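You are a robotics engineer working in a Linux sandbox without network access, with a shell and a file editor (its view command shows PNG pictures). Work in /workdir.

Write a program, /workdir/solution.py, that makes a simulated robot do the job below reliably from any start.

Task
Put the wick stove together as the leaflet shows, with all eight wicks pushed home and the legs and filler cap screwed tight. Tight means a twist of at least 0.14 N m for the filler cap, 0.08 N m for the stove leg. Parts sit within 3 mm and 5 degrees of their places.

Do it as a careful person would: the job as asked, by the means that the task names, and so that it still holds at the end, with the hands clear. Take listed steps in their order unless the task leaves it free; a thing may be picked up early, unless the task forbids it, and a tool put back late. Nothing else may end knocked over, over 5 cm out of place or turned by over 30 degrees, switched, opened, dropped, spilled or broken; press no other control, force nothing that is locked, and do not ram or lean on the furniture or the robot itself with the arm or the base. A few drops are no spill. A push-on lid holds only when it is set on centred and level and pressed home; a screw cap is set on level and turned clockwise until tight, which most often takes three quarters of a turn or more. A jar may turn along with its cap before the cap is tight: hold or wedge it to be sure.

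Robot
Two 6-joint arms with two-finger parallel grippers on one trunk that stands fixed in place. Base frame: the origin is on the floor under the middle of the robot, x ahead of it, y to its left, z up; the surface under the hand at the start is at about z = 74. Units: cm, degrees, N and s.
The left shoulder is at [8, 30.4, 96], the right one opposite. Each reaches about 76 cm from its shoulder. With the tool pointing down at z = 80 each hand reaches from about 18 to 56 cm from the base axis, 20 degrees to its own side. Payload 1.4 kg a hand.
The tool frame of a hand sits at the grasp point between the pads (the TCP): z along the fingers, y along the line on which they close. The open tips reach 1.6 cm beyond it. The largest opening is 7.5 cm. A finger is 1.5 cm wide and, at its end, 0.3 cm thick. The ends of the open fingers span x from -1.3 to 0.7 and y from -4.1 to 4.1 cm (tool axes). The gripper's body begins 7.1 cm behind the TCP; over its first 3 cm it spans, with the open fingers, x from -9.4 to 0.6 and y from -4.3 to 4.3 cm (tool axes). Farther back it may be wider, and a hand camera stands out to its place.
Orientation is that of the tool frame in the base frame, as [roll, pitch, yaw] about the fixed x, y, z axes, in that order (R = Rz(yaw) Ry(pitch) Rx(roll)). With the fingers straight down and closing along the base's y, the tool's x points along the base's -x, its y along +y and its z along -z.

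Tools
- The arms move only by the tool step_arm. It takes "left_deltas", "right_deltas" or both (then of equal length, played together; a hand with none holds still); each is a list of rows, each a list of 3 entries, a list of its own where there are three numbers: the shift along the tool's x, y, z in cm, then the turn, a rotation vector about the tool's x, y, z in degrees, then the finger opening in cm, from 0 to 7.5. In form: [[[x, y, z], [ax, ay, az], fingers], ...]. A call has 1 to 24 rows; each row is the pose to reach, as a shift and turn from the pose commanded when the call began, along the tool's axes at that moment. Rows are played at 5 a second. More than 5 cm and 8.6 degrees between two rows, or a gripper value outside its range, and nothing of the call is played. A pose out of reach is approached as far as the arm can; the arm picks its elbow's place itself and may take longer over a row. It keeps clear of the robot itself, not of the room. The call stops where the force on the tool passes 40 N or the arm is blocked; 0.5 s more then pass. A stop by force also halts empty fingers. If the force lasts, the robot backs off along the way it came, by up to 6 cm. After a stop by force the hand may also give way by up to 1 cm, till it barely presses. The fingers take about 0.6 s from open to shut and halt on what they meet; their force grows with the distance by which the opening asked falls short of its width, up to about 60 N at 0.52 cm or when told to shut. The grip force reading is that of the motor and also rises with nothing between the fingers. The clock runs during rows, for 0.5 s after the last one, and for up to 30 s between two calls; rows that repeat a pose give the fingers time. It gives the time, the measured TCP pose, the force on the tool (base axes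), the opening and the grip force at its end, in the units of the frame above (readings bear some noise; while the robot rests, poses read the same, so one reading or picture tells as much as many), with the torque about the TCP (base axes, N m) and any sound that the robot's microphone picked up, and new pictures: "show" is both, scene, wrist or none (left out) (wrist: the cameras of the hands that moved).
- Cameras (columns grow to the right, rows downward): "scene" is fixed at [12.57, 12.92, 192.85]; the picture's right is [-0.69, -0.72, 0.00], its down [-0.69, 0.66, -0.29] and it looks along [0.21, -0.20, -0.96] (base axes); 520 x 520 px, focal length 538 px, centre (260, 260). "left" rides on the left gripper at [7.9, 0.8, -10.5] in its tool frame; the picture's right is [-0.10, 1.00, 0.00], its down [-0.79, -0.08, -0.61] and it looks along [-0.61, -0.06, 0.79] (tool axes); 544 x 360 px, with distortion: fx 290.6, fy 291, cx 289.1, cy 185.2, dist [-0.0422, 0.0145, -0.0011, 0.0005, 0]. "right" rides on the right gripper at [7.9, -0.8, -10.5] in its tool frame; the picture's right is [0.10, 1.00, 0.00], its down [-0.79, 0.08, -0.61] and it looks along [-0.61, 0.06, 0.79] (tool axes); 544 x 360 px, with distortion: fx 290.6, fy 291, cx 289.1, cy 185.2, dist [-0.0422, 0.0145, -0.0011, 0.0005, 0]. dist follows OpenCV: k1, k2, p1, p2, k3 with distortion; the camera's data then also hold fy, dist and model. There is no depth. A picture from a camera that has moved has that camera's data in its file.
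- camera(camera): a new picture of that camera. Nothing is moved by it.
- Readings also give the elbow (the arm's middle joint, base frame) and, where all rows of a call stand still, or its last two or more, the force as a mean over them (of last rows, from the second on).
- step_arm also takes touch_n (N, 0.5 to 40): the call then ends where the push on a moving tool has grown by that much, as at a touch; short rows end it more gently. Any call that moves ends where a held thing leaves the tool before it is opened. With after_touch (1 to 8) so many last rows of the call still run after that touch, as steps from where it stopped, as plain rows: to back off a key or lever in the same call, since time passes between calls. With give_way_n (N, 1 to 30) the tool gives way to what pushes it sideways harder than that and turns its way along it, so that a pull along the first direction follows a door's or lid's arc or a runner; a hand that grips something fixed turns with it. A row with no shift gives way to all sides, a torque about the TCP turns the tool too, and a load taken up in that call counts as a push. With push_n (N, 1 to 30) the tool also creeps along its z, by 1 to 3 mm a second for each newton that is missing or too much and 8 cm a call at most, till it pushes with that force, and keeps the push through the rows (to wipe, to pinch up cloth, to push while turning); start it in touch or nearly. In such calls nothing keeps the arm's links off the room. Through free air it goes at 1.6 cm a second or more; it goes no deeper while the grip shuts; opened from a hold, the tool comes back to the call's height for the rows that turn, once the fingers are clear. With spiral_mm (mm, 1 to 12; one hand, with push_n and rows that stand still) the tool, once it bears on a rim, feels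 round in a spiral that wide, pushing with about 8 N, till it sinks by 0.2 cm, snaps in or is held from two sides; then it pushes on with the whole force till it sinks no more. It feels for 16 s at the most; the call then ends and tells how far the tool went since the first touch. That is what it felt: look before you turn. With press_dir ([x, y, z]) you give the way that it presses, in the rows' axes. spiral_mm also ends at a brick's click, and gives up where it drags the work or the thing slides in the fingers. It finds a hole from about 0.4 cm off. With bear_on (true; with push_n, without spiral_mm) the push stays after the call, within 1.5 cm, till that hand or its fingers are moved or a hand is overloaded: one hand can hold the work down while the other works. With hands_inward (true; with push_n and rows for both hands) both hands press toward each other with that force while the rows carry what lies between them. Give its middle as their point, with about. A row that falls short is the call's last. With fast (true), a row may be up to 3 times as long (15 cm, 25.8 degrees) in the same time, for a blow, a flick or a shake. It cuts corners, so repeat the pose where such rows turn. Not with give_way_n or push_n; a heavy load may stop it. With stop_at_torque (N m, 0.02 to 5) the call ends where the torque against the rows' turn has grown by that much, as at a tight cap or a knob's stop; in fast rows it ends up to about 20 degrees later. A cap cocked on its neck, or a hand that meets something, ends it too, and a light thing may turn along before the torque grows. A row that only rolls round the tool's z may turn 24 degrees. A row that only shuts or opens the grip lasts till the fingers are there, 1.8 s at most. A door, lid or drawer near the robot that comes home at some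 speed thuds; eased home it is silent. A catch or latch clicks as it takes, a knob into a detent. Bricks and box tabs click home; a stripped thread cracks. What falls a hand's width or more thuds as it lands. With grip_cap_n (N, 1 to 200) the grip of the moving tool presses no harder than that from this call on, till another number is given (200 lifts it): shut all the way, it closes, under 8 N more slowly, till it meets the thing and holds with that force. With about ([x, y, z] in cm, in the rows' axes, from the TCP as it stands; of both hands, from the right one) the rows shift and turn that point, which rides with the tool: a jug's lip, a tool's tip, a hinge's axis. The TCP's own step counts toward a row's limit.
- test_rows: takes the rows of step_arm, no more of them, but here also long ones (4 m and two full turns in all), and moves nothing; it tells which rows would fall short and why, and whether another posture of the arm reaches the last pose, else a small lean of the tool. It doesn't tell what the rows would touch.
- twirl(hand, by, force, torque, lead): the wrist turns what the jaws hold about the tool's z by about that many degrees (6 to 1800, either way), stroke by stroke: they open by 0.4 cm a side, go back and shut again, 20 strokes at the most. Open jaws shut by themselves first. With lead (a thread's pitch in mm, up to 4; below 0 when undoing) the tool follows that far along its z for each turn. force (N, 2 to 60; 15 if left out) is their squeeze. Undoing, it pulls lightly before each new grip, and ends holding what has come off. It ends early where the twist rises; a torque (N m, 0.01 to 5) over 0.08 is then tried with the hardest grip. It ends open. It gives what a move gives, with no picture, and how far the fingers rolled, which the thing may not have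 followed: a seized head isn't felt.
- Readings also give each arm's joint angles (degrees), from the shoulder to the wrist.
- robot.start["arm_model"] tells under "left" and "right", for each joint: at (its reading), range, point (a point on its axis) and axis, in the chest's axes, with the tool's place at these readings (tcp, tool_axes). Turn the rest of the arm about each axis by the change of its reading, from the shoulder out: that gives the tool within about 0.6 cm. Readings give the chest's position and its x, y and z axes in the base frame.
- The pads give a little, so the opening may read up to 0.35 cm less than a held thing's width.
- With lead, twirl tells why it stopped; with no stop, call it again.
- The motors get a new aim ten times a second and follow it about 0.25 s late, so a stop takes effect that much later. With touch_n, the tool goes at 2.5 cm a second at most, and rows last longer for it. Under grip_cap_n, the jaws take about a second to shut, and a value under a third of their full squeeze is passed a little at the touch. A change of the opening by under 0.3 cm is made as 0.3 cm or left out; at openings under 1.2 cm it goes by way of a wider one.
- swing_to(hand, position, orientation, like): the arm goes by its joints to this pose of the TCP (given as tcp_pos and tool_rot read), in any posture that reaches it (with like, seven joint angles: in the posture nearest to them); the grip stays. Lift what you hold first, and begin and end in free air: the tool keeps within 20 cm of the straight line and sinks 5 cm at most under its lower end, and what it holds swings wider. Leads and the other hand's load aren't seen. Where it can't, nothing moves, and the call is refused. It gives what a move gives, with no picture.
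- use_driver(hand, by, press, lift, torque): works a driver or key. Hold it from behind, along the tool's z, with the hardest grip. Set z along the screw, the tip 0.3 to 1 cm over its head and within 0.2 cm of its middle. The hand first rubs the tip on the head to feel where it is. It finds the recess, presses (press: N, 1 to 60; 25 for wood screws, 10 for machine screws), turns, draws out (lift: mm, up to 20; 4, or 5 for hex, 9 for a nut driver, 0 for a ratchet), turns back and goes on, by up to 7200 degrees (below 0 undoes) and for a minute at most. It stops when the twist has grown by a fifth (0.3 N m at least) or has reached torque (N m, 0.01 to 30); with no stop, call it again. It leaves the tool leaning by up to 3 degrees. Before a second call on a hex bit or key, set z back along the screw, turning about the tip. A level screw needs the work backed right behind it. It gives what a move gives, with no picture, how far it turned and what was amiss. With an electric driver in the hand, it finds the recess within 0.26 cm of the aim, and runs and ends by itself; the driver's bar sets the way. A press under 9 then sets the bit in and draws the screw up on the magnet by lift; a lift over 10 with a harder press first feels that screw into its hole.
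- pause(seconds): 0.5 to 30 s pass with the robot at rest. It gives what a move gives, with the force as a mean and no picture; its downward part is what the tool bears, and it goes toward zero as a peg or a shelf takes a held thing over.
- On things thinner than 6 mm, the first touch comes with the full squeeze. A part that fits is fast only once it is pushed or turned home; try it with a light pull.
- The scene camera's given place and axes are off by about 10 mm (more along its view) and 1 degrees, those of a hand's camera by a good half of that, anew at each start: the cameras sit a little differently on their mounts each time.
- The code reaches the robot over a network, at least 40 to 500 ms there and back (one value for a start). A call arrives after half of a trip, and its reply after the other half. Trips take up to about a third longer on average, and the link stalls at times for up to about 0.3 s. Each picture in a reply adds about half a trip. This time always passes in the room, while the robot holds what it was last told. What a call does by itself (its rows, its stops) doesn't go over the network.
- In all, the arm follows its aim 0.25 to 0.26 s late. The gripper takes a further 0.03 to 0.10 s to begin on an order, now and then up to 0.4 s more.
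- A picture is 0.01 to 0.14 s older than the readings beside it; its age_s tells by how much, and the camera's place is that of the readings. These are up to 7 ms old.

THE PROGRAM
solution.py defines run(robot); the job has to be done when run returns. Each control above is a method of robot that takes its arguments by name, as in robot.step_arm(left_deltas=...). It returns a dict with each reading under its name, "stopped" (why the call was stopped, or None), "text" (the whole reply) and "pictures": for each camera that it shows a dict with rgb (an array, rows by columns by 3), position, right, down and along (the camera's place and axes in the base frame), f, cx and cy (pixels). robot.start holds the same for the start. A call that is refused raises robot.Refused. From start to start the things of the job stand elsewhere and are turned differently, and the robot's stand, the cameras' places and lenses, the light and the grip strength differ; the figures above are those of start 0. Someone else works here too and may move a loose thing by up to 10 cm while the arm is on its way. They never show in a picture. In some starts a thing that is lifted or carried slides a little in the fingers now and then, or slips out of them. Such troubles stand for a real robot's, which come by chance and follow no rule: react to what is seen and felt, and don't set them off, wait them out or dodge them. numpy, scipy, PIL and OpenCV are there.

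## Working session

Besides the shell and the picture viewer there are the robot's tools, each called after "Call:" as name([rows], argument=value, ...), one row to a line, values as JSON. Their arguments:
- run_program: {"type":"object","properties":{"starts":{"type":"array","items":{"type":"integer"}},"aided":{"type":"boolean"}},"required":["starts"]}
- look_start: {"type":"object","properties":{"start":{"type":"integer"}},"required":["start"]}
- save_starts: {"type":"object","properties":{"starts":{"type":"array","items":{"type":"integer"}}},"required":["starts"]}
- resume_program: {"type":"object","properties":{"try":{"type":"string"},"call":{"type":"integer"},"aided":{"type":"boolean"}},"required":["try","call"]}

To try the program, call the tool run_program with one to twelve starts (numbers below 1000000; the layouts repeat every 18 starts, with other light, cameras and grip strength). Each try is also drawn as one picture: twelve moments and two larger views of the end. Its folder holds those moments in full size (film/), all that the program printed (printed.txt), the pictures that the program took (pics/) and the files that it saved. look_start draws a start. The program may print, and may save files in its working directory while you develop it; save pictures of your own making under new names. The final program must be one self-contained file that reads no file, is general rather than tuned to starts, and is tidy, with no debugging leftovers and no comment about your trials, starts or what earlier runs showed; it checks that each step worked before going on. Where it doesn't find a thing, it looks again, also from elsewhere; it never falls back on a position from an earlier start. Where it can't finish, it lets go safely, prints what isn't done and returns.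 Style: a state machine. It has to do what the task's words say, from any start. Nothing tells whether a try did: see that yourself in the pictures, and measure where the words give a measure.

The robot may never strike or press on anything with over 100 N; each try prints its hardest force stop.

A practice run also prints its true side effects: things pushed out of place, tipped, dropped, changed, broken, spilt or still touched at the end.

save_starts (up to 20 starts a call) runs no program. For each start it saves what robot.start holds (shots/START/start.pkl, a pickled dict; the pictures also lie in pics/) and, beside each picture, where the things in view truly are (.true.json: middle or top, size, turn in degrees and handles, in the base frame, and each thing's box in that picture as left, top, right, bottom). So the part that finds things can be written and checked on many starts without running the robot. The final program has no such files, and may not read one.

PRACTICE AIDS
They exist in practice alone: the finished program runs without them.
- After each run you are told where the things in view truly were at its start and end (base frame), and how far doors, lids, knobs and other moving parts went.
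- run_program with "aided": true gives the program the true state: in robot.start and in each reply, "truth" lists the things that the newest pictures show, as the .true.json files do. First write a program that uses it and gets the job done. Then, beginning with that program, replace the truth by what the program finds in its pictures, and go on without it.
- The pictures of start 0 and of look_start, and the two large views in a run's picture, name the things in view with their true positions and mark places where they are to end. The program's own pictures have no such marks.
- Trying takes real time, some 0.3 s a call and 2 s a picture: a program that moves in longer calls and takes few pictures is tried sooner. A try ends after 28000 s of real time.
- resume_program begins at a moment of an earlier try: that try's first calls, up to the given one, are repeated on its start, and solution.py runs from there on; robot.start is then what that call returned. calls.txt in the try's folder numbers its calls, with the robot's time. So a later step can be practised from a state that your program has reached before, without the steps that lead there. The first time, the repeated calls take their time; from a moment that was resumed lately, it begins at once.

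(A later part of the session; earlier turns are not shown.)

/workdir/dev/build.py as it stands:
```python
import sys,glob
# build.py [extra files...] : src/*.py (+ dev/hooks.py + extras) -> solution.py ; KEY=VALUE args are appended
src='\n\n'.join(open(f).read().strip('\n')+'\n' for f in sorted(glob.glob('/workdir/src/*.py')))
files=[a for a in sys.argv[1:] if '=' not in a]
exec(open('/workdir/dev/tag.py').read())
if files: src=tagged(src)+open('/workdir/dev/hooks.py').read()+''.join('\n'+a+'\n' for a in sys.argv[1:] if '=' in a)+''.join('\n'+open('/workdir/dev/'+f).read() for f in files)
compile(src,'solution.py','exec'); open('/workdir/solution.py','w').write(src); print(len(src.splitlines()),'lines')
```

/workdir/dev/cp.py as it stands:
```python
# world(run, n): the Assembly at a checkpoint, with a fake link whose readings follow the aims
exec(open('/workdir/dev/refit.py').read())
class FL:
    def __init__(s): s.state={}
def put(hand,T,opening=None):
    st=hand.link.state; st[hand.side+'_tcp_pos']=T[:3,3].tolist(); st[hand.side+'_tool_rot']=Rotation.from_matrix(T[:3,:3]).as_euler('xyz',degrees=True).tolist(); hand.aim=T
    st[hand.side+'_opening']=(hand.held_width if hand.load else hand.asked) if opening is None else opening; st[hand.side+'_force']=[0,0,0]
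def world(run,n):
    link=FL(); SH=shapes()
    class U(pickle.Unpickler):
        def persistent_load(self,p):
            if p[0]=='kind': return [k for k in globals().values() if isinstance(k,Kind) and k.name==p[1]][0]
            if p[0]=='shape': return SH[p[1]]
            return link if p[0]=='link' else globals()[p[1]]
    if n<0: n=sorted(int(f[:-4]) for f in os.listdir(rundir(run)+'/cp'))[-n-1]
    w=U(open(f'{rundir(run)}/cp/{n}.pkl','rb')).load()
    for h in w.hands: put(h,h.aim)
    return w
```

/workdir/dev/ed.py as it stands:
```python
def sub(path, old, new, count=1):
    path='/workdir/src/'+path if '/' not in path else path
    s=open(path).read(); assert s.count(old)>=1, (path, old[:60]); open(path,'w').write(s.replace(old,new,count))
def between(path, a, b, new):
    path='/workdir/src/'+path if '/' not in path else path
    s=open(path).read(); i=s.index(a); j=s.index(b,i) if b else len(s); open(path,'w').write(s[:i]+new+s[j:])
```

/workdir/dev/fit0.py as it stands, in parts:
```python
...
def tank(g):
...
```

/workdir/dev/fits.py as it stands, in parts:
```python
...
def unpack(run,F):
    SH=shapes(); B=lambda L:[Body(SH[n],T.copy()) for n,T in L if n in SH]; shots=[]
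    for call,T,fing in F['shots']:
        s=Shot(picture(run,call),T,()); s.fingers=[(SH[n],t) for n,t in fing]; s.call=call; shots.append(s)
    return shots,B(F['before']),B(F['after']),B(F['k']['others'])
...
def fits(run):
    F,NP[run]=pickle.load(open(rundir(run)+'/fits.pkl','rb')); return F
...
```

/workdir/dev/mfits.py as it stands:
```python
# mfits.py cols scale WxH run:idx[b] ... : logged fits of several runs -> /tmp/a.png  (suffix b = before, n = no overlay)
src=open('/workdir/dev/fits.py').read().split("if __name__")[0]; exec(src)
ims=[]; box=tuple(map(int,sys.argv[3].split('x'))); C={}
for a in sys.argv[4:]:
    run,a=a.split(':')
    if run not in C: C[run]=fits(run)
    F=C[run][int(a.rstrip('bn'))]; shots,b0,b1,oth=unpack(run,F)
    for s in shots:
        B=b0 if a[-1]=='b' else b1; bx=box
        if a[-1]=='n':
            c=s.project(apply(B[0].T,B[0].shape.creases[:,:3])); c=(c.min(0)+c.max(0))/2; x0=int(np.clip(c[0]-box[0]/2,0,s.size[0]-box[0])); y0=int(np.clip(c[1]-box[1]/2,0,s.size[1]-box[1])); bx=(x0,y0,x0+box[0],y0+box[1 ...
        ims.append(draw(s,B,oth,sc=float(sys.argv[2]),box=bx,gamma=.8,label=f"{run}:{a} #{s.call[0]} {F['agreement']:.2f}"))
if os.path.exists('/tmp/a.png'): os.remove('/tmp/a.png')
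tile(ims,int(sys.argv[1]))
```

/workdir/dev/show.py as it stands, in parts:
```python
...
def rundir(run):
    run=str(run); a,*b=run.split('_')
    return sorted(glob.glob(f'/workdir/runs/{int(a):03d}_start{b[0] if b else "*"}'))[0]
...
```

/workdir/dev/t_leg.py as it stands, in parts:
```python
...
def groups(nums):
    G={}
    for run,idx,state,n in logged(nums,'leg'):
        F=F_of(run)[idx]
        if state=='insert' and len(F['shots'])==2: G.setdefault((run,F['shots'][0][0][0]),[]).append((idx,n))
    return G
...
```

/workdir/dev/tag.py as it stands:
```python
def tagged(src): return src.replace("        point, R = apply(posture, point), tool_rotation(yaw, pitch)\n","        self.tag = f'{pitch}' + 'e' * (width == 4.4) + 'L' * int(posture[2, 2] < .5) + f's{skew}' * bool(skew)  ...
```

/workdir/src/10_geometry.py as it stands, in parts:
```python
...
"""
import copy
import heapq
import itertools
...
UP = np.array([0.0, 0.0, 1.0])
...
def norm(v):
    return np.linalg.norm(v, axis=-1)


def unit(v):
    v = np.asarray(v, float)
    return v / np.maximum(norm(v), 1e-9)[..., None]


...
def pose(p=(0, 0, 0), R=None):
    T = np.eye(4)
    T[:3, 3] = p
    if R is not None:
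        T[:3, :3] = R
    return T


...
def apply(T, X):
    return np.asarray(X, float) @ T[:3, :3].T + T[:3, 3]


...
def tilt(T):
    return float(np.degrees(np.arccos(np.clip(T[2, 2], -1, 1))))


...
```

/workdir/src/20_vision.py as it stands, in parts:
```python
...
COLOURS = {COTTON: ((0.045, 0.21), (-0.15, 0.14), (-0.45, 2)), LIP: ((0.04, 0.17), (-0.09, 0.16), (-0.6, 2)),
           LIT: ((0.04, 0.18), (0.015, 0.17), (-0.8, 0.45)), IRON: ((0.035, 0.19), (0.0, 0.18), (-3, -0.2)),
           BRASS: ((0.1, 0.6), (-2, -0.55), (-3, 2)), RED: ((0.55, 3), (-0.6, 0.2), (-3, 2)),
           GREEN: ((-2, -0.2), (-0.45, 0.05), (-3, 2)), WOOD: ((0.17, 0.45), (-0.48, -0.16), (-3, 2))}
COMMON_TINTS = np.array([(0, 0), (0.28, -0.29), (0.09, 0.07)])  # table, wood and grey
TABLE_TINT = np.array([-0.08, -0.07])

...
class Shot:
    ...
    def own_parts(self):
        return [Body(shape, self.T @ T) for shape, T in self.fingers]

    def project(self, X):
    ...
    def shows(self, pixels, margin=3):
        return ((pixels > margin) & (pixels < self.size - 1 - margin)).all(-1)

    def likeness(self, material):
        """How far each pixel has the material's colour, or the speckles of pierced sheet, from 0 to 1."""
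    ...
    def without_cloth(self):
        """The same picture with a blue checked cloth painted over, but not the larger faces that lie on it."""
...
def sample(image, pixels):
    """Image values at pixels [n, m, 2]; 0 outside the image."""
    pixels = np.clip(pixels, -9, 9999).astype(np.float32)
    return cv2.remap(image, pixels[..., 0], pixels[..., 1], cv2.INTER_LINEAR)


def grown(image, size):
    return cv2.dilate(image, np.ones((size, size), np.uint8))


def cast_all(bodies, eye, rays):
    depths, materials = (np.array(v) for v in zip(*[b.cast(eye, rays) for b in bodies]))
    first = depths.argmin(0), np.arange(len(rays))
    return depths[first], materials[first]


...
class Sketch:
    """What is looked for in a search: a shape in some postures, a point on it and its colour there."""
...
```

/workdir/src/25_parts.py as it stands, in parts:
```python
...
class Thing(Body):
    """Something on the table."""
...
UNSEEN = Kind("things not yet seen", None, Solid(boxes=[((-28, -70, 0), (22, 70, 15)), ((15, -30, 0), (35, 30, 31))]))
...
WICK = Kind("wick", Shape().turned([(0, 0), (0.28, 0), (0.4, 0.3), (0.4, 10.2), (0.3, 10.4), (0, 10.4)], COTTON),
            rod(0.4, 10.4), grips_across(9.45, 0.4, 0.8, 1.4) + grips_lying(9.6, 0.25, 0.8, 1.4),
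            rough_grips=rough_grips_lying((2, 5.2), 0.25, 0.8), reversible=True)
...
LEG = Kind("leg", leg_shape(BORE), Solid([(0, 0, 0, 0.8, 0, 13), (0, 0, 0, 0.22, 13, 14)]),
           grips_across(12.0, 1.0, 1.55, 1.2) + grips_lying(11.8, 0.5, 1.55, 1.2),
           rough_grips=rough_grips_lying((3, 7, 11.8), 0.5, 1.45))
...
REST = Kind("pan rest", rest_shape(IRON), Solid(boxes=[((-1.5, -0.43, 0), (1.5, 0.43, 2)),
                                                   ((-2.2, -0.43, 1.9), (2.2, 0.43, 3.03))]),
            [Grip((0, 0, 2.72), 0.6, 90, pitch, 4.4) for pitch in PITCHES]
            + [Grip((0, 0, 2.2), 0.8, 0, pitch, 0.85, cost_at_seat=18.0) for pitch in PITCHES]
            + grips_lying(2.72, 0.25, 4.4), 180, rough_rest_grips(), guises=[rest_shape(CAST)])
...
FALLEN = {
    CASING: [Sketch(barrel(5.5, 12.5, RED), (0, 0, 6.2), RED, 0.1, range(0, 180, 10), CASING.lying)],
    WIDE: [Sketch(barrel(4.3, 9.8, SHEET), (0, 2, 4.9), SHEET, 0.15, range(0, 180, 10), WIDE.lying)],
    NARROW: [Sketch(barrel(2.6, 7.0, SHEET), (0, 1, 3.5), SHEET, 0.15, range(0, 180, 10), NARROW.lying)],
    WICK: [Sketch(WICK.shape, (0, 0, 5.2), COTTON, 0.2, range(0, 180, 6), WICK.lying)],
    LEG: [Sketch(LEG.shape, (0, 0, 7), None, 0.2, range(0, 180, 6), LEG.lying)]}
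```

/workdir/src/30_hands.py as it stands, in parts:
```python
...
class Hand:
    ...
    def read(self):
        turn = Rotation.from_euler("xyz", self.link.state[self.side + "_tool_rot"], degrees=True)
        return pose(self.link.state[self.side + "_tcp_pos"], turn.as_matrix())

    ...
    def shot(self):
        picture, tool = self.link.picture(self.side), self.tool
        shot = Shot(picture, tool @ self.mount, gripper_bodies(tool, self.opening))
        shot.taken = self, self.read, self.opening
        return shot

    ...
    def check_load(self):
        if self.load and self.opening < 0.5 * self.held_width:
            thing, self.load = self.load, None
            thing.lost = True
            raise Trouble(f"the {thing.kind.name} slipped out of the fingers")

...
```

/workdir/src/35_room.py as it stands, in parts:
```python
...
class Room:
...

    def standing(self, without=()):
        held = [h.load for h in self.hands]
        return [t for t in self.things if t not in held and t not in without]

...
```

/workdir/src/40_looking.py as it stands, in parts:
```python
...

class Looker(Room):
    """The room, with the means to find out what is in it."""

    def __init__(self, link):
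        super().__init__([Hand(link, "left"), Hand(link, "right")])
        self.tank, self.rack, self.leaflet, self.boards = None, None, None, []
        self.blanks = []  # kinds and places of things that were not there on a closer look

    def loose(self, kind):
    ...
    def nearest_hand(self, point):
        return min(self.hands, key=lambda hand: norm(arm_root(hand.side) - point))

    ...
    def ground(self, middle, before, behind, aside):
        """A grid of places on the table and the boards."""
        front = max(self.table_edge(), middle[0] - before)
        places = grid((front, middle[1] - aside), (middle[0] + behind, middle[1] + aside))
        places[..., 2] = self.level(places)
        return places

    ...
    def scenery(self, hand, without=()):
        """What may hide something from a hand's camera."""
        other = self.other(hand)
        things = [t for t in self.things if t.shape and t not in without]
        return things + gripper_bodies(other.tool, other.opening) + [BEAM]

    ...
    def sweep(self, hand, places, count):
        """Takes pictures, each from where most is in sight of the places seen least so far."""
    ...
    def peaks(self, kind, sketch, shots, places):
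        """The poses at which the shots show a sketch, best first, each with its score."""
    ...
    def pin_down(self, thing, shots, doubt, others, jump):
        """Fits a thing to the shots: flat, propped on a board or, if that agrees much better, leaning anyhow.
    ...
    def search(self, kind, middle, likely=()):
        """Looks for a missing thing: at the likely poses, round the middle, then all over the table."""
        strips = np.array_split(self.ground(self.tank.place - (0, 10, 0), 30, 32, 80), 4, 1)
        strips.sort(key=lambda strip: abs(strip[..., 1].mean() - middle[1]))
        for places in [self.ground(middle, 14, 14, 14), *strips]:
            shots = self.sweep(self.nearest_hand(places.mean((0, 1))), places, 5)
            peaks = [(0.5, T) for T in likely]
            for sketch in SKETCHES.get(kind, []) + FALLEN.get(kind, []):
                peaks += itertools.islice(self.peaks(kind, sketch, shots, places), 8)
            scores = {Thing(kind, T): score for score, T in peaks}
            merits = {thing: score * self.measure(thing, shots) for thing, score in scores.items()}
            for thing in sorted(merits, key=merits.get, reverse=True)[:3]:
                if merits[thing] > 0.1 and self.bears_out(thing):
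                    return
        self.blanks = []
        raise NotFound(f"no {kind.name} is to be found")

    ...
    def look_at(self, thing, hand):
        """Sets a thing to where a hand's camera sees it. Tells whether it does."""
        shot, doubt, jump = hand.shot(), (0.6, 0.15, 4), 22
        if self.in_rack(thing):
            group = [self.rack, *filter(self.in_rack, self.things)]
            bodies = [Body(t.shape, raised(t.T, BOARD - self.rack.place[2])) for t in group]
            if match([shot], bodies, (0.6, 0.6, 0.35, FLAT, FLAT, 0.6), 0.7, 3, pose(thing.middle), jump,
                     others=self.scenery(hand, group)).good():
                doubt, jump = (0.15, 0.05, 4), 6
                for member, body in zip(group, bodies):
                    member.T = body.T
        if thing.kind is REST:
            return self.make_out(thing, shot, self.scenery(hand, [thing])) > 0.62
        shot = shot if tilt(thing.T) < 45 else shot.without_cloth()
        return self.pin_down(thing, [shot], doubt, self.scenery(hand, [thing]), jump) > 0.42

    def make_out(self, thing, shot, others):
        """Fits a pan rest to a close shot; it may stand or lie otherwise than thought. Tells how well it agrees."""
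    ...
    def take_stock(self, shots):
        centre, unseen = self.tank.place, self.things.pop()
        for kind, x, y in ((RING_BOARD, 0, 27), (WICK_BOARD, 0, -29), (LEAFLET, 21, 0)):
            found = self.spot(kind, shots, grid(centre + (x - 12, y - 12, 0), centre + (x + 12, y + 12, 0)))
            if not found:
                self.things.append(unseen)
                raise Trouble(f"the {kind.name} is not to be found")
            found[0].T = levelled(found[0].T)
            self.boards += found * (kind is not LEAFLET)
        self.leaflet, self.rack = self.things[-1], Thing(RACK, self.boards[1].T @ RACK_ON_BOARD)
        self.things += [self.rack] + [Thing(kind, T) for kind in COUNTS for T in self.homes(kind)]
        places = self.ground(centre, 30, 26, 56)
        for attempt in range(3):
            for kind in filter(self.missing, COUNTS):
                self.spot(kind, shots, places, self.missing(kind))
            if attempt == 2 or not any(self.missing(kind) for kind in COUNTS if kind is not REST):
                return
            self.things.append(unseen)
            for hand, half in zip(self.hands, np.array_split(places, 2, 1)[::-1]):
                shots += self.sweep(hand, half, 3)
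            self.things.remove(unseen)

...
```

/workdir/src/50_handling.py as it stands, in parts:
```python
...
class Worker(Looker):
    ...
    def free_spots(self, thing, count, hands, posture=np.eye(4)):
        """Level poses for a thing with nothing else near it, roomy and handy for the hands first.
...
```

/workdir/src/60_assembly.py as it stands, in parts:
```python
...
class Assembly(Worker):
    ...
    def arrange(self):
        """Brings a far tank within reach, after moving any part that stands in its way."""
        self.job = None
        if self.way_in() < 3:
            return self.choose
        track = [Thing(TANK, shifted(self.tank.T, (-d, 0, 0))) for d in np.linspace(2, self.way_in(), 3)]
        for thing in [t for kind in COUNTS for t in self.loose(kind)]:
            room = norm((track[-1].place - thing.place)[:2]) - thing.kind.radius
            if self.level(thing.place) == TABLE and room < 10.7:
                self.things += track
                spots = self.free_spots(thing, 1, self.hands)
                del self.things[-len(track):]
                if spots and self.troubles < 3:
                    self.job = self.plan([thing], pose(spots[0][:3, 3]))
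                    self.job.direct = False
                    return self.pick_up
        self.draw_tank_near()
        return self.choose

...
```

View /tmp/a.png

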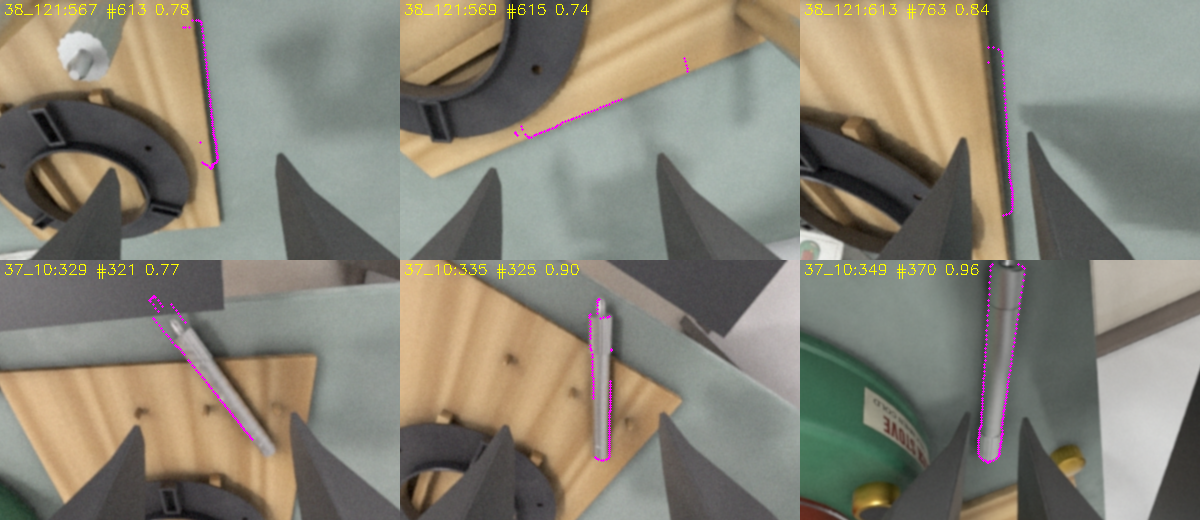

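```bash
cd /workdir && sed -n '/^class Sketch/,$p' src/20_vision.py; cat > /tmp/tm.py <<'E'
src=open('/workdir/dev/fits.py').read().split("if __name__")[0]; exec(src)
for run in ['37_7','37_10','38_121','35_70']:
    out=[]; last=None
    for i,F in enumerate(fits(run)):
        if F['after'][0][0]==('kind','leg') and len(F['shots'])==1 and tilt(F['after'][0][1])>60 and F['agreement']>.55 and F['shots'][0][0]!=last:
            last=F['shots'][0][0]
            (s,),b0,(b,),oth=unpack(run,F)
            P=apply(b.T,np.linspace(1,12,23)[:,None]*UP); px=s.project(P)
            ok=s.shows(px)&(cast_all(oth+s.own_parts(),s.eye,unit(P-s.eye))[0]>norm(P-s.eye)-2.5)
            if ok.sum()<3: out.append(f'{i}:-'); continue
            m=apply(b.T,7*UP)
            out.append('%d(%.0f,%.0f):%.1f'%(i,m[0],m[1],sample(s.likeness(LIP),px[ok]).mean()))
    print(run,' '.join(out))
E
cd dev && python3 /tmp/tm.py 2>&1 | tail
```

```text
class Sketch:
    """What is looked for in a search: a shape in some postures, a point on it and its colour there."""

    def __init__(self, shape, mark, colour, least, turns=(0,), posture=np.eye(4)):
        self.shape, self.mark, self.colour, self.least = shape, np.array(mark, float), colour, least
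        self.postures = [pose(R=rot_z(a)) @ posture for a in turns]

    def scan(self, shot, likeness, posture, places, wanted):
        """How well a shot shows the sketch at those of a grid of places that are wanted."""
        scores = np.zeros(places.shape[:2], np.float32)
        bare = shot.from_pose(shot.T, ())
        for i, j in itertools.product(*(range(0, n, SCAN_TILE) for n in places.shape[:2])):
            part = np.s_[i:i + SCAN_TILE, j:j + SCAN_TILE]
            if wanted[part].any():
                spots = places[part][wanted[part]]
                edges = Edges(bare, [Body(self.shape, shifted(posture, spots.mean(0)))]).thinned(40)
                if len(edges) >= 8:
                    pixels = shot.project(edges.X[:, None] + (spots - spots.mean(0)))
                    sharp = np.clip(edges.scores(pixels) / 12, 0, 1)
                    fitting = sharp if self.colour is None else edges.colour_scores(pixels, self.colour, likeness)
                    scores[part][wanted[part]] = np.sqrt(sharp * np.maximum(fitting, 0))
        return grown(scores, 5)

    def evidence(self, shots, places, cover):
        """How well the shots together show each posture at each of the places, from 0 to 1."""
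        total, count = np.zeros((len(self.postures), *places.shape[:2])), np.zeros(places.shape[:2])
        marks = places + apply(self.postures[0], self.mark)
        for shot in shots:
            free = cover.free(shot)
            sight = cover.sight(shot, marks, free)
            likeness = free if self.colour is None else free * shot.likeness(self.colour)
            wanted = sight * sample(grown(likeness, 3), shot.project(marks)) > 0.1
            total += [sight * self.scan(shot, likeness, posture, places, wanted) for posture in self.postures]
            count += sight
        return np.array([cv2.GaussianBlur(t / (count + 0.5), (0, 0), 1) for t in total])
37_7 625(35,35):1.0 627(35,35):0.9 715(35,35):1.0 716(35,35):1.0 718(35,35):1.0 799(49,23):0.0 801(48,23):0.0 805(48,23):0.0 816(49,23):0.0 818(49,23):0.0 820(48,24):0.0 827(48,24):0.0 879(41,23):0.0 884(41,23):0.0 889(41,22):0.0 894(42,22):0.0 948(51,23):0.0 958(49,24):0.0
37_10 241(27,43):1.0 243(26,43):1.0 328(24,42):0.9 335(26,43):1.0 337(26,43):1.0 340(26,43):1.0 341(26,43):1.0 343(25,10):0.5 344(25,11):0.9 348(25,10):1.0 352(25,10):1.0 354(25,10):1.0 452(39,43):0.0 454(39,42):0.0 456(39,42):0.1 509(39,41):0.2 512(40,40):0.0 514(40,40):0.0 516(40,42):0.0 521(40,42):0.0 524(40,43):0.0 533(41,41):0.4 539(42,39):0.0
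38_121 567(40,54):0.0 569(40,53):0.0 610(40,55):0.0 613(40,54):0.0 661(40,-1):0.0 663(41,-1):0.0 665(40,-1):0.0 667(40,-1):0.0 674(42,-1):0.0 676(41,0):0.0 739(52,-1):0.0 741(51,-1):0.0 749(50,-1):0.0 816(53,-1):0.0 817(53,-1):0.0 820(52,0):0.0 826(51,-1):0.0 828(51,-1):0.0 890(52,-3):0.0 893(52,-2):0.0
35_70 864(31,-7):0.0 866(29,-7):0.0 922(32,23):0.0 924(32,21):0.0 927(34,23):0.0 929(36,23):0.0 932(37,21):0.0 933(37,23):0.0 935(18,16):0.6 942(18,15):0.7 996(31,-8):0.0 998(32,-8):0.0 1049(23,-19):0.0 1051(23,-19):0.0 1125(18,14):0.8 1130(18,12):0.8 1186(48,48):0.0 1188(48,48):0.0 1239(48,48):0.0 1241(48,48):0.0 1296(49,47):0.0
```

```bash
cd /workdir && cat > /tmp/e.py <<'E'
exec(open('/workdir/dev/ed.py').read())
sub('20_vision.py','''WOOD: ((0.17, 0.45), (-0.48, -0.16), (-3, 2))}
''','''WOOD: ((0.17, 0.45), (-0.48, -0.16), (-3, 2))}
COLOURS[STEEL] = COLOURS[LIP]
''')
E
python3 /tmp/e.py; python3 dev/build.py x4.py; cat > /tmp/tm.py <<'E'
exec(open('/workdir/dev/cp.py').read())
old=FALLEN[LEG][0]; new=Sketch(LEG.shape,(0,0,7),STEEL,0.05,range(0,180,6),LEG.lying)
for run in ['37_7','37_10','38_121']:
    FS=fits(run); groups=[]; 
    for i,F in enumerate(FS):
        if F['after'][0][0]==('kind','leg') and len(F['shots'])==3:
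            if not groups or i-groups[-1][0]>1: groups.append([i,{},[]])
            groups[-1][0]=i; groups[-1][2].append(apply(F['after'][0][1],7*UP))
            for s in F['shots']: groups[-1][1][s[0]]=s
    cps=sorted(int(f[:-4]) for f in os.listdir(rundir(run)+'/cp'))
    for i,S,P in groups[:3]:
        shots=unpack(run,dict(FS[i],shots=list(S.values())))[0]; shots=[s.without_cloth() for s in shots]
        w=world(run,max(c for c in cps if c<min(k[0] for k in S))); w.things=[t for t in w.things if not t.lost]; w.blanks=[]
        places=w.ground(np.mean(P,0),18,18,18)
        for sk in (old,new):
            t=time.time(); print(run,i,len(shots),' '.join('%.2f@%.0f,%.0f'%(s,*apply(T,7*UP)[:2]) for s,T in itertools.islice(w.peaks(LEG,sk,shots,places),6)),'%.1fs'%(time.time()-t))
E
cd dev && python3 /tmp/tm.py 2>&1 | tail -20
```

```text
2765 lines
37_7 624 5 0.81@41,35 0.80@37,35 0.78@35,35 0.74@32,35 0.72@30,34 0.63@32,28 5.7s
37_7 624 5 0.52@35,35 0.47@32,35 0.44@30,34 0.43@37,35 0.40@31,28 0.38@40,35 3.2s
37_7 709 5 0.72@36,37 0.69@33,37 0.65@39,37 0.64@42,34 0.63@31,36 0.59@41,38 6.3s
37_7 709 5 0.29@31,30 0.25@31,27 0.25@31,37 0.23@31,32 0.23@31,41 0.23@28,40 2.6s
37_7 798 5 0.70@45,21 0.65@42,21 0.64@47,21 0.61@50,21 0.61@40,21 0.58@52,21 6.3s
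37_7 798 5 0.25@57,21 0.22@31,30 0.22@31,34 0.20@31,38 0.19@31,41 0.19@39,21 2.5s
37_10 240 5 0.67@26,43 0.66@24,42 0.59@28,44 0.54@31,45 0.50@20,35 0.49@34,31 6.1s
37_10 240 5 0.45@26,43 0.42@24,41 0.37@28,45 0.33@19,43 0.33@19,37 0.33@18,35 2.9s
37_10 327 5 0.60@27,45 0.51@38,24 0.50@29,47 0.50@22,43 0.48@31,43 0.48@35,24 6.5s
37_10 327 5 0.33@18,47 0.31@18,45 0.30@18,50 0.30@18,34 0.28@18,30 0.27@18,37 2.9s
37_10 439 5 0.57@44,48 0.56@48,48 0.53@22,27 0.53@46,49 0.53@42,24 0.52@23,30 7.0s
37_10 439 5 0.34@18,39 0.33@18,45 0.32@18,43 0.30@18,47 0.29@18,50 0.28@19,53 2.8s
38_121 566 5 0.68@45,53 0.66@39,27 0.65@42,27 0.63@43,29 0.62@48,53 0.62@45,29 7.1s
38_121 566 5 0.25@25,44 0.24@24,47 0.23@33,27 0.23@50,28 0.23@24,35 0.21@24,33 3.3s
38_121 660 5 0.64@40,0 0.63@37,0 0.60@43,-0 0.58@34,-0 0.57@49,-1 0.56@45,-0 6.6s
38_121 660 5 0.17@51,24 0.15@28,0 0.15@54,25 0.14@34,0 0.14@31,0 0.13@26,-1 3.1s
38_121 738 5 0.76@47,-1 0.74@44,-1 0.73@39,-1 0.73@36,-1 0.71@41,-1 0.70@51,-0 7.1s
38_121 738 5 0.32@22,-4 0.32@26,-8 0.30@21,10 0.28@26,-5 0.27@22,0 0.25@21,3 2.7s
```

```bash
cd /workdir && grep -n "def colour_scores" -A14 src/20_vision.py; python3 - <<'E'
s=open('/tmp/tm.py').read()
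s=s.replace("old=FALLEN[LEG][0]; new=Sketch(LEG.shape,(0,0,7),STEEL,0.05,range(0,180,6),LEG.lying)","""new=Sketch(LEG.shape,(0,0,7),STEEL,0.05,range(0,180,6),LEG.lying)
class Rod(Sketch):
    def scan(self, shot, likeness, posture, places, wanted):
        c,self.colour=self.colour,None; r=Sketch.scan(self,shot,likeness,posture,places,wanted); self.colour=c
        g=grown(likeness,7); k=np.zeros_like(r); m=r>0
        k[m]=np.mean([sample(g,shot.project(places[m]+apply(posture,z*UP))) for z in (2,4.5,7,9.5,12)],0)
        return r*k
old=Rod(LEG.shape,(0,0,7),STEEL,0.05,range(0,180,6),LEG.lying)
""").replace("for sk in (old,new)","for sk in (old,)")
open('/tmp/tm.py','w').write(s)
E
cd dev && python3 /tmp/tm.py 2>&1 | tail -20
```

```text
314:    def colour_scores(self, pixels, material, likeness):
315-        """How far the material's colour lies on its side of the outline, and only there."""
316-        side = np.diff((self.sides == material).astype(int))[:, 0]
317-        step = (5.0 if material == SHEET else 1.8) * (side[:, None] * self.normals)[side != 0, None]
318-        if len(step) == 0:
319-            return np.zeros(pixels.shape[1])
320-        inner, outer = (sample(likeness, pixels[side != 0] + d) for d in (step, -1.5 * step))
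321-        return (inner - outer).mean(0)
322-
323-    def best_shift(self, reach):
324-        """The shift of the whole outline in the picture that matches best."""
325-        steps = np.arange(-reach, reach + 1, 2.0 if reach > 12 else 1.0)
326-        shifts = np.stack(np.meshgrid(steps, steps), -1).reshape(-1, 2)
327-        few = copy.copy(self).thinned(120)
328-        scores = few.scores(self.shot.project(few.X)[:, None] + shifts)
Traceback (most recent call last):
  File "/tmp/tm.py", line 24, in <module>
    t=time.time(); print(run,i,len(shots),' '.join('%.2f@%.0f,%.0f'%(s,*apply(T,7*UP)[:2]) for s,T in itertools.islice(w.peaks(LEG,sk,shots,places),6)),'%.1fs'%(time.time()-t))
                                          ~~~~~~~~^^^^^^^^^^^^^^^^^^^^^^^^^^^^^^^^^^^^^^^^^^^^^^^^^^^^^^^^^^^^^^^^^^^^^^^^^^^^^^^^^^^^^^^^^^^^^^^^^^^^^
  File "/tmp/tm.py", line 24, in <genexpr>
    t=time.time(); print(run,i,len(shots),' '.join('%.2f@%.0f,%.0f'%(s,*apply(T,7*UP)[:2]) for s,T in itertools.islice(w.peaks(LEG,sk,shots,places),6)),'%.1fs'%(time.time()-t))
                                                                                                      ~~~~~~~~~~~~~~~~^^^^^^^^^^^^^^^^^^^^^^^^^^^^^^^^
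  File "/workdir/src/40_looking.py", line 165, in peaks
    scores = sketch.evidence(shots, places, self.cover())
  File "/workdir/src/20_vision.py", line 503, in evidence
    total += [sight * self.scan(shot, likeness, posture, places, wanted) for posture in self.postures]
                      ~~~~~~~~~^^^^^^^^^^^^^^^^^^^^^^^^^^^^^^^^^^^^^^^^^
  File "/tmp/tm.py", line 7, in scan
    k[m]=np.mean([sample(g,shot.project(places[m]+apply(posture,z*UP))) for z in (2,4.5,7,9.5,12)],0)
    ~^^^
TypeError: NumPy boolean array indexing assignment requires a 0 or 1-dimensional input, input has 2 dimensions
```

```bash
cd /workdir && sed -i 's/        k\[m\]=np.mean(\(.*\),0)$/        k[m]=np.mean(\1,0).ravel() if m.any() else 0/' /tmp/tm.py && cd dev && python3 /tmp/tm.py 2>&1 | tail -20; cd ..;  python3 dev/mfits.py 6 0.7 300x240 37_7:700n 37_10:320n >/dev/null
```

```text
37_7 624 5 0.70@33,35 0.66@36,35 0.59@31,35 0.55@32,28 0.55@39,35 0.45@41,35 3.3s
37_7 709 5 0.39@31,37 0.39@32,30 0.38@32,27 0.37@31,41 0.36@32,32 0.36@55,49 2.8s
37_7 798 5 0.39@32,38 0.32@28,18 0.32@28,20 0.32@39,22 0.30@32,34 0.30@58,22 2.6s
37_10 240 5 0.57@27,43 0.46@24,42 0.44@29,44 0.43@21,41 0.38@19,40 0.36@18,37 3.2s
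37_10 327 5 0.40@18,48 0.35@18,45 0.33@18,31 0.32@22,34 0.31@18,50 0.31@19,19 3.2s
37_10 439 5 0.36@19,43 0.35@19,57 0.35@22,30 0.35@18,45 0.33@18,48 0.33@19,53 2.9s
38_121 566 5 0.46@25,36 0.44@25,34 0.32@25,32 0.31@25,44 0.31@25,40 0.31@48,54 3.4s
38_121 660 5 0.33@27,0 0.32@31,0 0.23@34,-0 0.23@37,0 0.23@26,3 0.23@49,-0 3.3s
38_121 738 5 0.45@21,-4 0.41@48,0 0.40@21,-9 0.39@32,-0 0.38@45,0 0.36@53,0 2.9s
```

```bash
cd /workdir && cat > /tmp/t.py <<'E'
exec(open('/workdir/dev/cp.py').read())
ims=[]
for run,i in (('37_7',690),('37_10',310)):
    FS=fits(run)
    S=unpack(run,FS[i])[0]
    ims.append(np.hstack([cv2.resize(np.uint8(np.clip(s.rgb*(1-s.likeness(LIP)[...,None]*np.array([0,.6,0])),0,255)),(400,265)) for s in S]))
cv2.imwrite('/tmp/a.png',np.vstack(ims)[...,::-1])
E
cd dev; python3 /tmp/t.py
```

```text
(no output)
```

View /tmp/a.png

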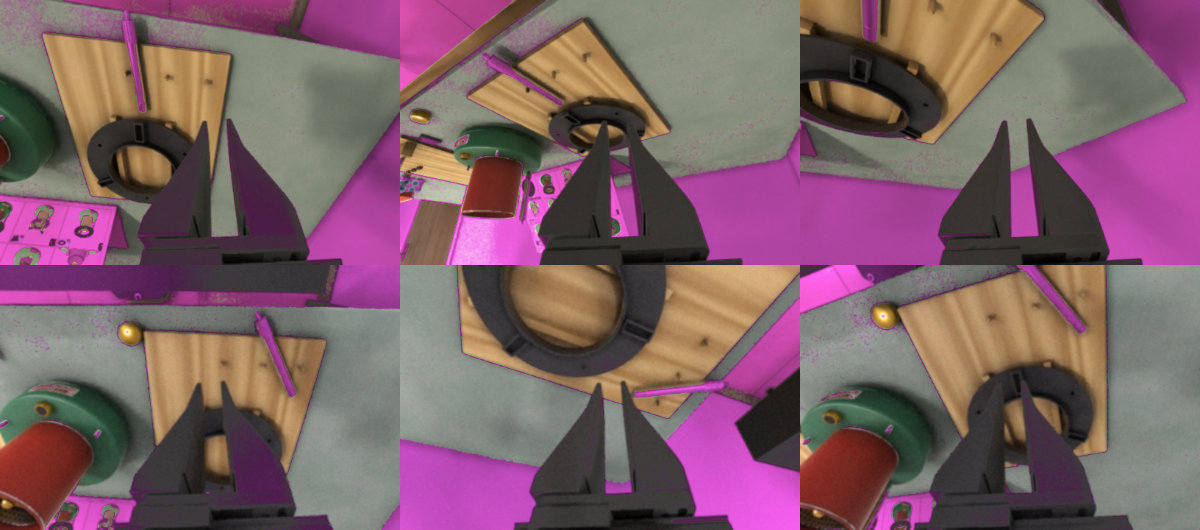

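```bash
cd /workdir && cat > /tmp/e.py <<'E'
exec(open('/workdir/dev/ed.py').read())
sub('10_geometry.py','import copy\n','import contextlib\nimport copy\n')
sub('25_parts.py','LEG: [Sketch(LEG.shape, (0, 0, 7), None, 0.2, range(0, 180, 6), LEG.lying)]}','LEG: [Sketch(LEG.shape, (0, 0, 7), STEEL, 0.15, range(0, 180, 6), LEG.lying)]}')
sub('35_room.py','''    def standing(self, without=()):''','''    @contextlib.contextmanager
    def supposing(self, *things):
        """Counts the things as standing on the table for a while."""
        self.things += things
        try:
            yield
        finally:
            self.things = [t for t in self.things if t not in things]

    def standing(self, without=()):''')
sub('60_assembly.py','''                self.things += track
                spots = self.free_spots(thing, 1, self.hands)
                del self.things[-len(track):]
''','''                with self.supposing(*track):
                    spots = self.free_spots(thing, 1, self.hands)
''')
sub('40_looking.py','''            self.things.append(unseen)
            for hand, half in zip(self.hands, np.array_split(places, 2, 1)[::-1]):
                shots += self.sweep(hand, half, 3)
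            self.things.remove(unseen)
''','''            with self.supposing(unseen):
                for hand, half in zip(self.hands, np.array_split(places, 2, 1)[::-1]):
                    shots += self.sweep(hand, half, 3)
''')
sub('40_looking.py','''            shots = self.sweep(self.nearest_hand(places.mean((0, 1))), places, 5)
''','''            with self.supposing(Thing(UNSEEN, pose(self.tank.place - (LEG.height - kind.height) * UP))):
                shots = self.sweep(self.nearest_hand(places.mean((0, 1))), places, 5)
''')
sub('40_looking.py','''        if thing.kind is REST:
            return self.make_out(thing, shot, self.scenery(hand, [thing])) > 0.62
        shot = shot if tilt(thing.T) < 45 else shot.without_cloth()
        return self.pin_down(thing, [shot], doubt, self.scenery(hand, [thing]), jump) > 0.42
''','''        others = self.scenery(hand, [thing])
        if thing.kind is REST:
            return self.make_out(thing, shot, others) > 0.62
        if tilt(thing.T) < 45:
            return self.pin_down(thing, [shot], doubt, others, jump) > 0.42
        return (self.pin_down(thing, [shot.without_cloth()], doubt, others, jump) > 0.42
                and (thing.kind not in (LEG, WICK) or colour_along(shot, thing, others) > 0.45))
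''')
sub('40_looking.py','''class Looker(Room):''','''def colour_along(shot, thing, others):
    """How far the middle line of a fallen rod has the rod's colour where it is in sight, from 0 to 1."""
    points = apply(thing.T, np.linspace(0.1, 0.85, 24)[:, None] * thing.kind.height * UP)
    pixels, rays = shot.project(points), points - shot.eye
    seen = shot.shows(pixels) & (cast_all([*others, *shot.own_parts()], shot.eye, unit(rays))[0] > norm(rays) - 2.5)
    likeness = sample(shot.likeness(FALLEN[thing.kind][0].colour), pixels).ravel()
    return likeness[seen].sum() / (seen.sum() + 1)


class Looker(Room):''')
E
python3 /tmp/e.py; python3 dev/build.py x4.py; W=190 dev/seg.sh 038_start115 1985 2040 '^   (EV|fit)' | cut -c1-150; grep THING runs/038_start115/log.txt | grep -i "board\|tank"
```

```text
2786 lines
#1061 t1985 l 6x 0.0cm 0d > 36.95,29.18,76.60 F -2,-1,3 o 5.99 
#1062 t1987 l 6x 0.3cm 1d > 36.91,29.04,76.61 F -0,0,4 o 5.98 
#1063 t1989 l 6x 0.2cm 0d > 36.88,29.03,76.57 F -1,1,9 o 5.98 
#1064 t1991 l 1x 0.0cm 0d > 36.71,29.07,76.56 F -2,0,6 o 4.3 
#1065 t1992 l 4x 3.1cm 0d > 36.39,28.99,79.39 F 2,0,-3 o 4.3 
-- stop_over rest 
#1066 t1994 l 2x 0.4cm 1d > 36.54,28.96,79.12 F -1,0,0 o 4.3 
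#1067 t1996 l 6x 0.0cm 0d > 36.50,28.93,79.09 F -1,-1,0 o 4.3 
#1068 t1997 l 6x 0.4cm 1d > 36.80,29.03,79.10 F -4,-1,1 o 4.3 
#1070 t1999 l 2x 0.6cm 0d > 36.73,29.06,78.54 F 0,1,2 o 4.3 
#1071 t2001 l 6x 2.3cm 0d touch_=16 > 36.71,29.16,76.59 F -2,-1,11 o 4.3 
#1072 t2002 l 1x 0.3cm 0d > 36.72,29.10,76.61 F -1,0,2 o 4.3 
#1073 t2003 l 1x 0.0cm 0d > 36.80,29.16,76.64 F -3,-0,0 o 5.99 
#1074 t2004 l 3x 3.5cm 0d > 36.76,29.14,80.03 F 0,-1,-2 o 5.99 
-- fetch rest 
 PLAN rest [38.57 26.47 75.43] 7s left -40eL 4.4 20.4 
-- pick_up rest 
#1075 t2017 l 24x 2.4cm 173d > 36.62,29.03,82.42 F 3,2,-2 o 5.99 
#1076 t2019 l 3x 3.0cm 7d > 36.75,29.57,79.36 F 1,-0,1 o 5.99 
#1078 t2022 l 5x 3.2cm 0d > 36.66,29.87,77.01 F -3,1,4 o 5.98 STOP row 5 (left hand): the force on the tool passed its limit at 43 N (the readings are
!! TROUBLE the left arm was held up
-- recover rest [12.72, 7.23, -0.17]), 0)
#1079 t2023 l 1x 0.0cm 0d > 36.65,29.89,77.09 F -0,0,-1 o 5.99 
#1080 t2024 l 1x 0.0cm 0d > 36.65,29.89,77.09 F 0,2,-2 o 5.99 
#1081 t2025 l 3x 4.0cm 0d > 36.61,29.93,81.19 F 3,2,-3 o 5.99 
-- fetch rest 
 PLAN rest [38.54 26.93 75.29] 7s left -40eL 4.4 28.1 
-- pick_up rest 
#1082 t2033 l 2x 1.6cm 1d > 36.59,30.05,79.65 F -1,-0,1 o 5.99 
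#1084 t2036 l 5x 3.2cm 0d > 36.53,29.91,76.76 F -8,-1,22 o 5.92 
#1085 t2038 l 6x 0.0cm 0d > 36.53,29.89,76.72 F -11,-1,30 o 5.92 
#1086 t2039 l 6x 0.4cm 0d > 36.50,29.91,76.87 F -6,2,20 o 5.95 STOP row 2 (left hand): the force on the tool passed its limit at 50 N (the readings ar
!! TROUBLE the left arm was held up
-- recover rest [12.72, 7.23, -0.17]), 0)
#1087 t2040 l 1x 0.0cm 0d > 36.50,29.91,76.86 F -6,-0,18 o 5.94 
THING tank [48.6   8.66 79.  ] 0 6
THING board of the ring [48.29 35.3  75.15] 0 2
THING board of the wicks [ 48.85 -21.91  75.2 ] 0 0
```

```bash
cd /workdir && for d in runs/0{23,24,27,30,33,34,35,36,38}_start*; do grep -h "slipped out" $d/printed.txt | sed "s|^|$(basename $d) |"; done | sed 's/ slipped out of the fingers//; s/_start/_/; s/the //' | tr '\n' ';'; ls -d runs/0{23,24,27,30,33,34,35,36,38}_start* | wc -l; cat > /tmp/tm.py <<'E'
exec(open('/workdir/dev/cp.py').read())
for run in ['37_7','37_10','38_121']:
    out=[]; last=None
    for i,F in enumerate(fits(run)):
        if F['after'][0][0]==('kind','leg') and len(F['shots'])==1 and tilt(F['after'][0][1])>60 and F['agreement']>.55 and F['shots'][0][0]!=last:
            last=F['shots'][0][0]
            (s,),b0,(b,),oth=unpack(run,F); out.append('%.1f'%colour_along(s,Thing(LEG,b.T),oth))
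    print(run,' '.join(out))
E
cd dev; python3 /tmp/tm.py
```

```text
023_0 fetch: flame spreader;023_3 carry: casing;024_14 pick_up: leg;024_9 pick_up: leg;027_0 carry: pan rest;027_0 carry: pan rest;027_11 insert: wick;027_16 pick_up: pan rest;027_17 insert: wick;027_9 pick_up: pan rest;030_27 pick_up: pan rest;030_29 carry: wide sleeve;030_35 pick_up: leg;033_38 pick_up: pan rest;033_43 carry: casing;035_87 stop_over: leg;036_70 carry: narrow sleeve;036_72 carry: pan rest;036_77 carry: casing;036_77 pick_up: leg;036_77 carry: pan rest;036_77 stop_over: pan rest;038_120 pick_up: pan rest;038_121 pick_up: leg;72
37_7 1.0 0.9 1.0 1.0 1.0 0.0 0.0 0.0 0.0 0.0 0.0 0.0 0.0 0.0 0.0 0.0 0.0 0.0
37_10 1.0 0.9 0.9 1.0 0.9 1.0 1.0 0.5 0.8 0.9 0.9 0.9 0.0 0.0 0.1 0.2 0.0 0.0 0.0 0.0 0.0 0.3 0.0
38_121 0.0 0.0 0.0 0.0 0.0 0.0 0.0 0.0 0.0 0.0 0.0 0.0 0.0 0.0 0.0 0.0 0.0 0.0 0.0 0.0
```

```bash
cd /workdir && python3 dev/build.py x4.py x7.py "$(cat dev/starts.txt)" 'DROPS={"all":[LEG]}' 'SKIP=[CAP,WICK,NARROW,SPREADER,WIDE,CASING,RING,REST]' PATIENCE=3 LIMIT=1300
```

```text
2823 lines
```

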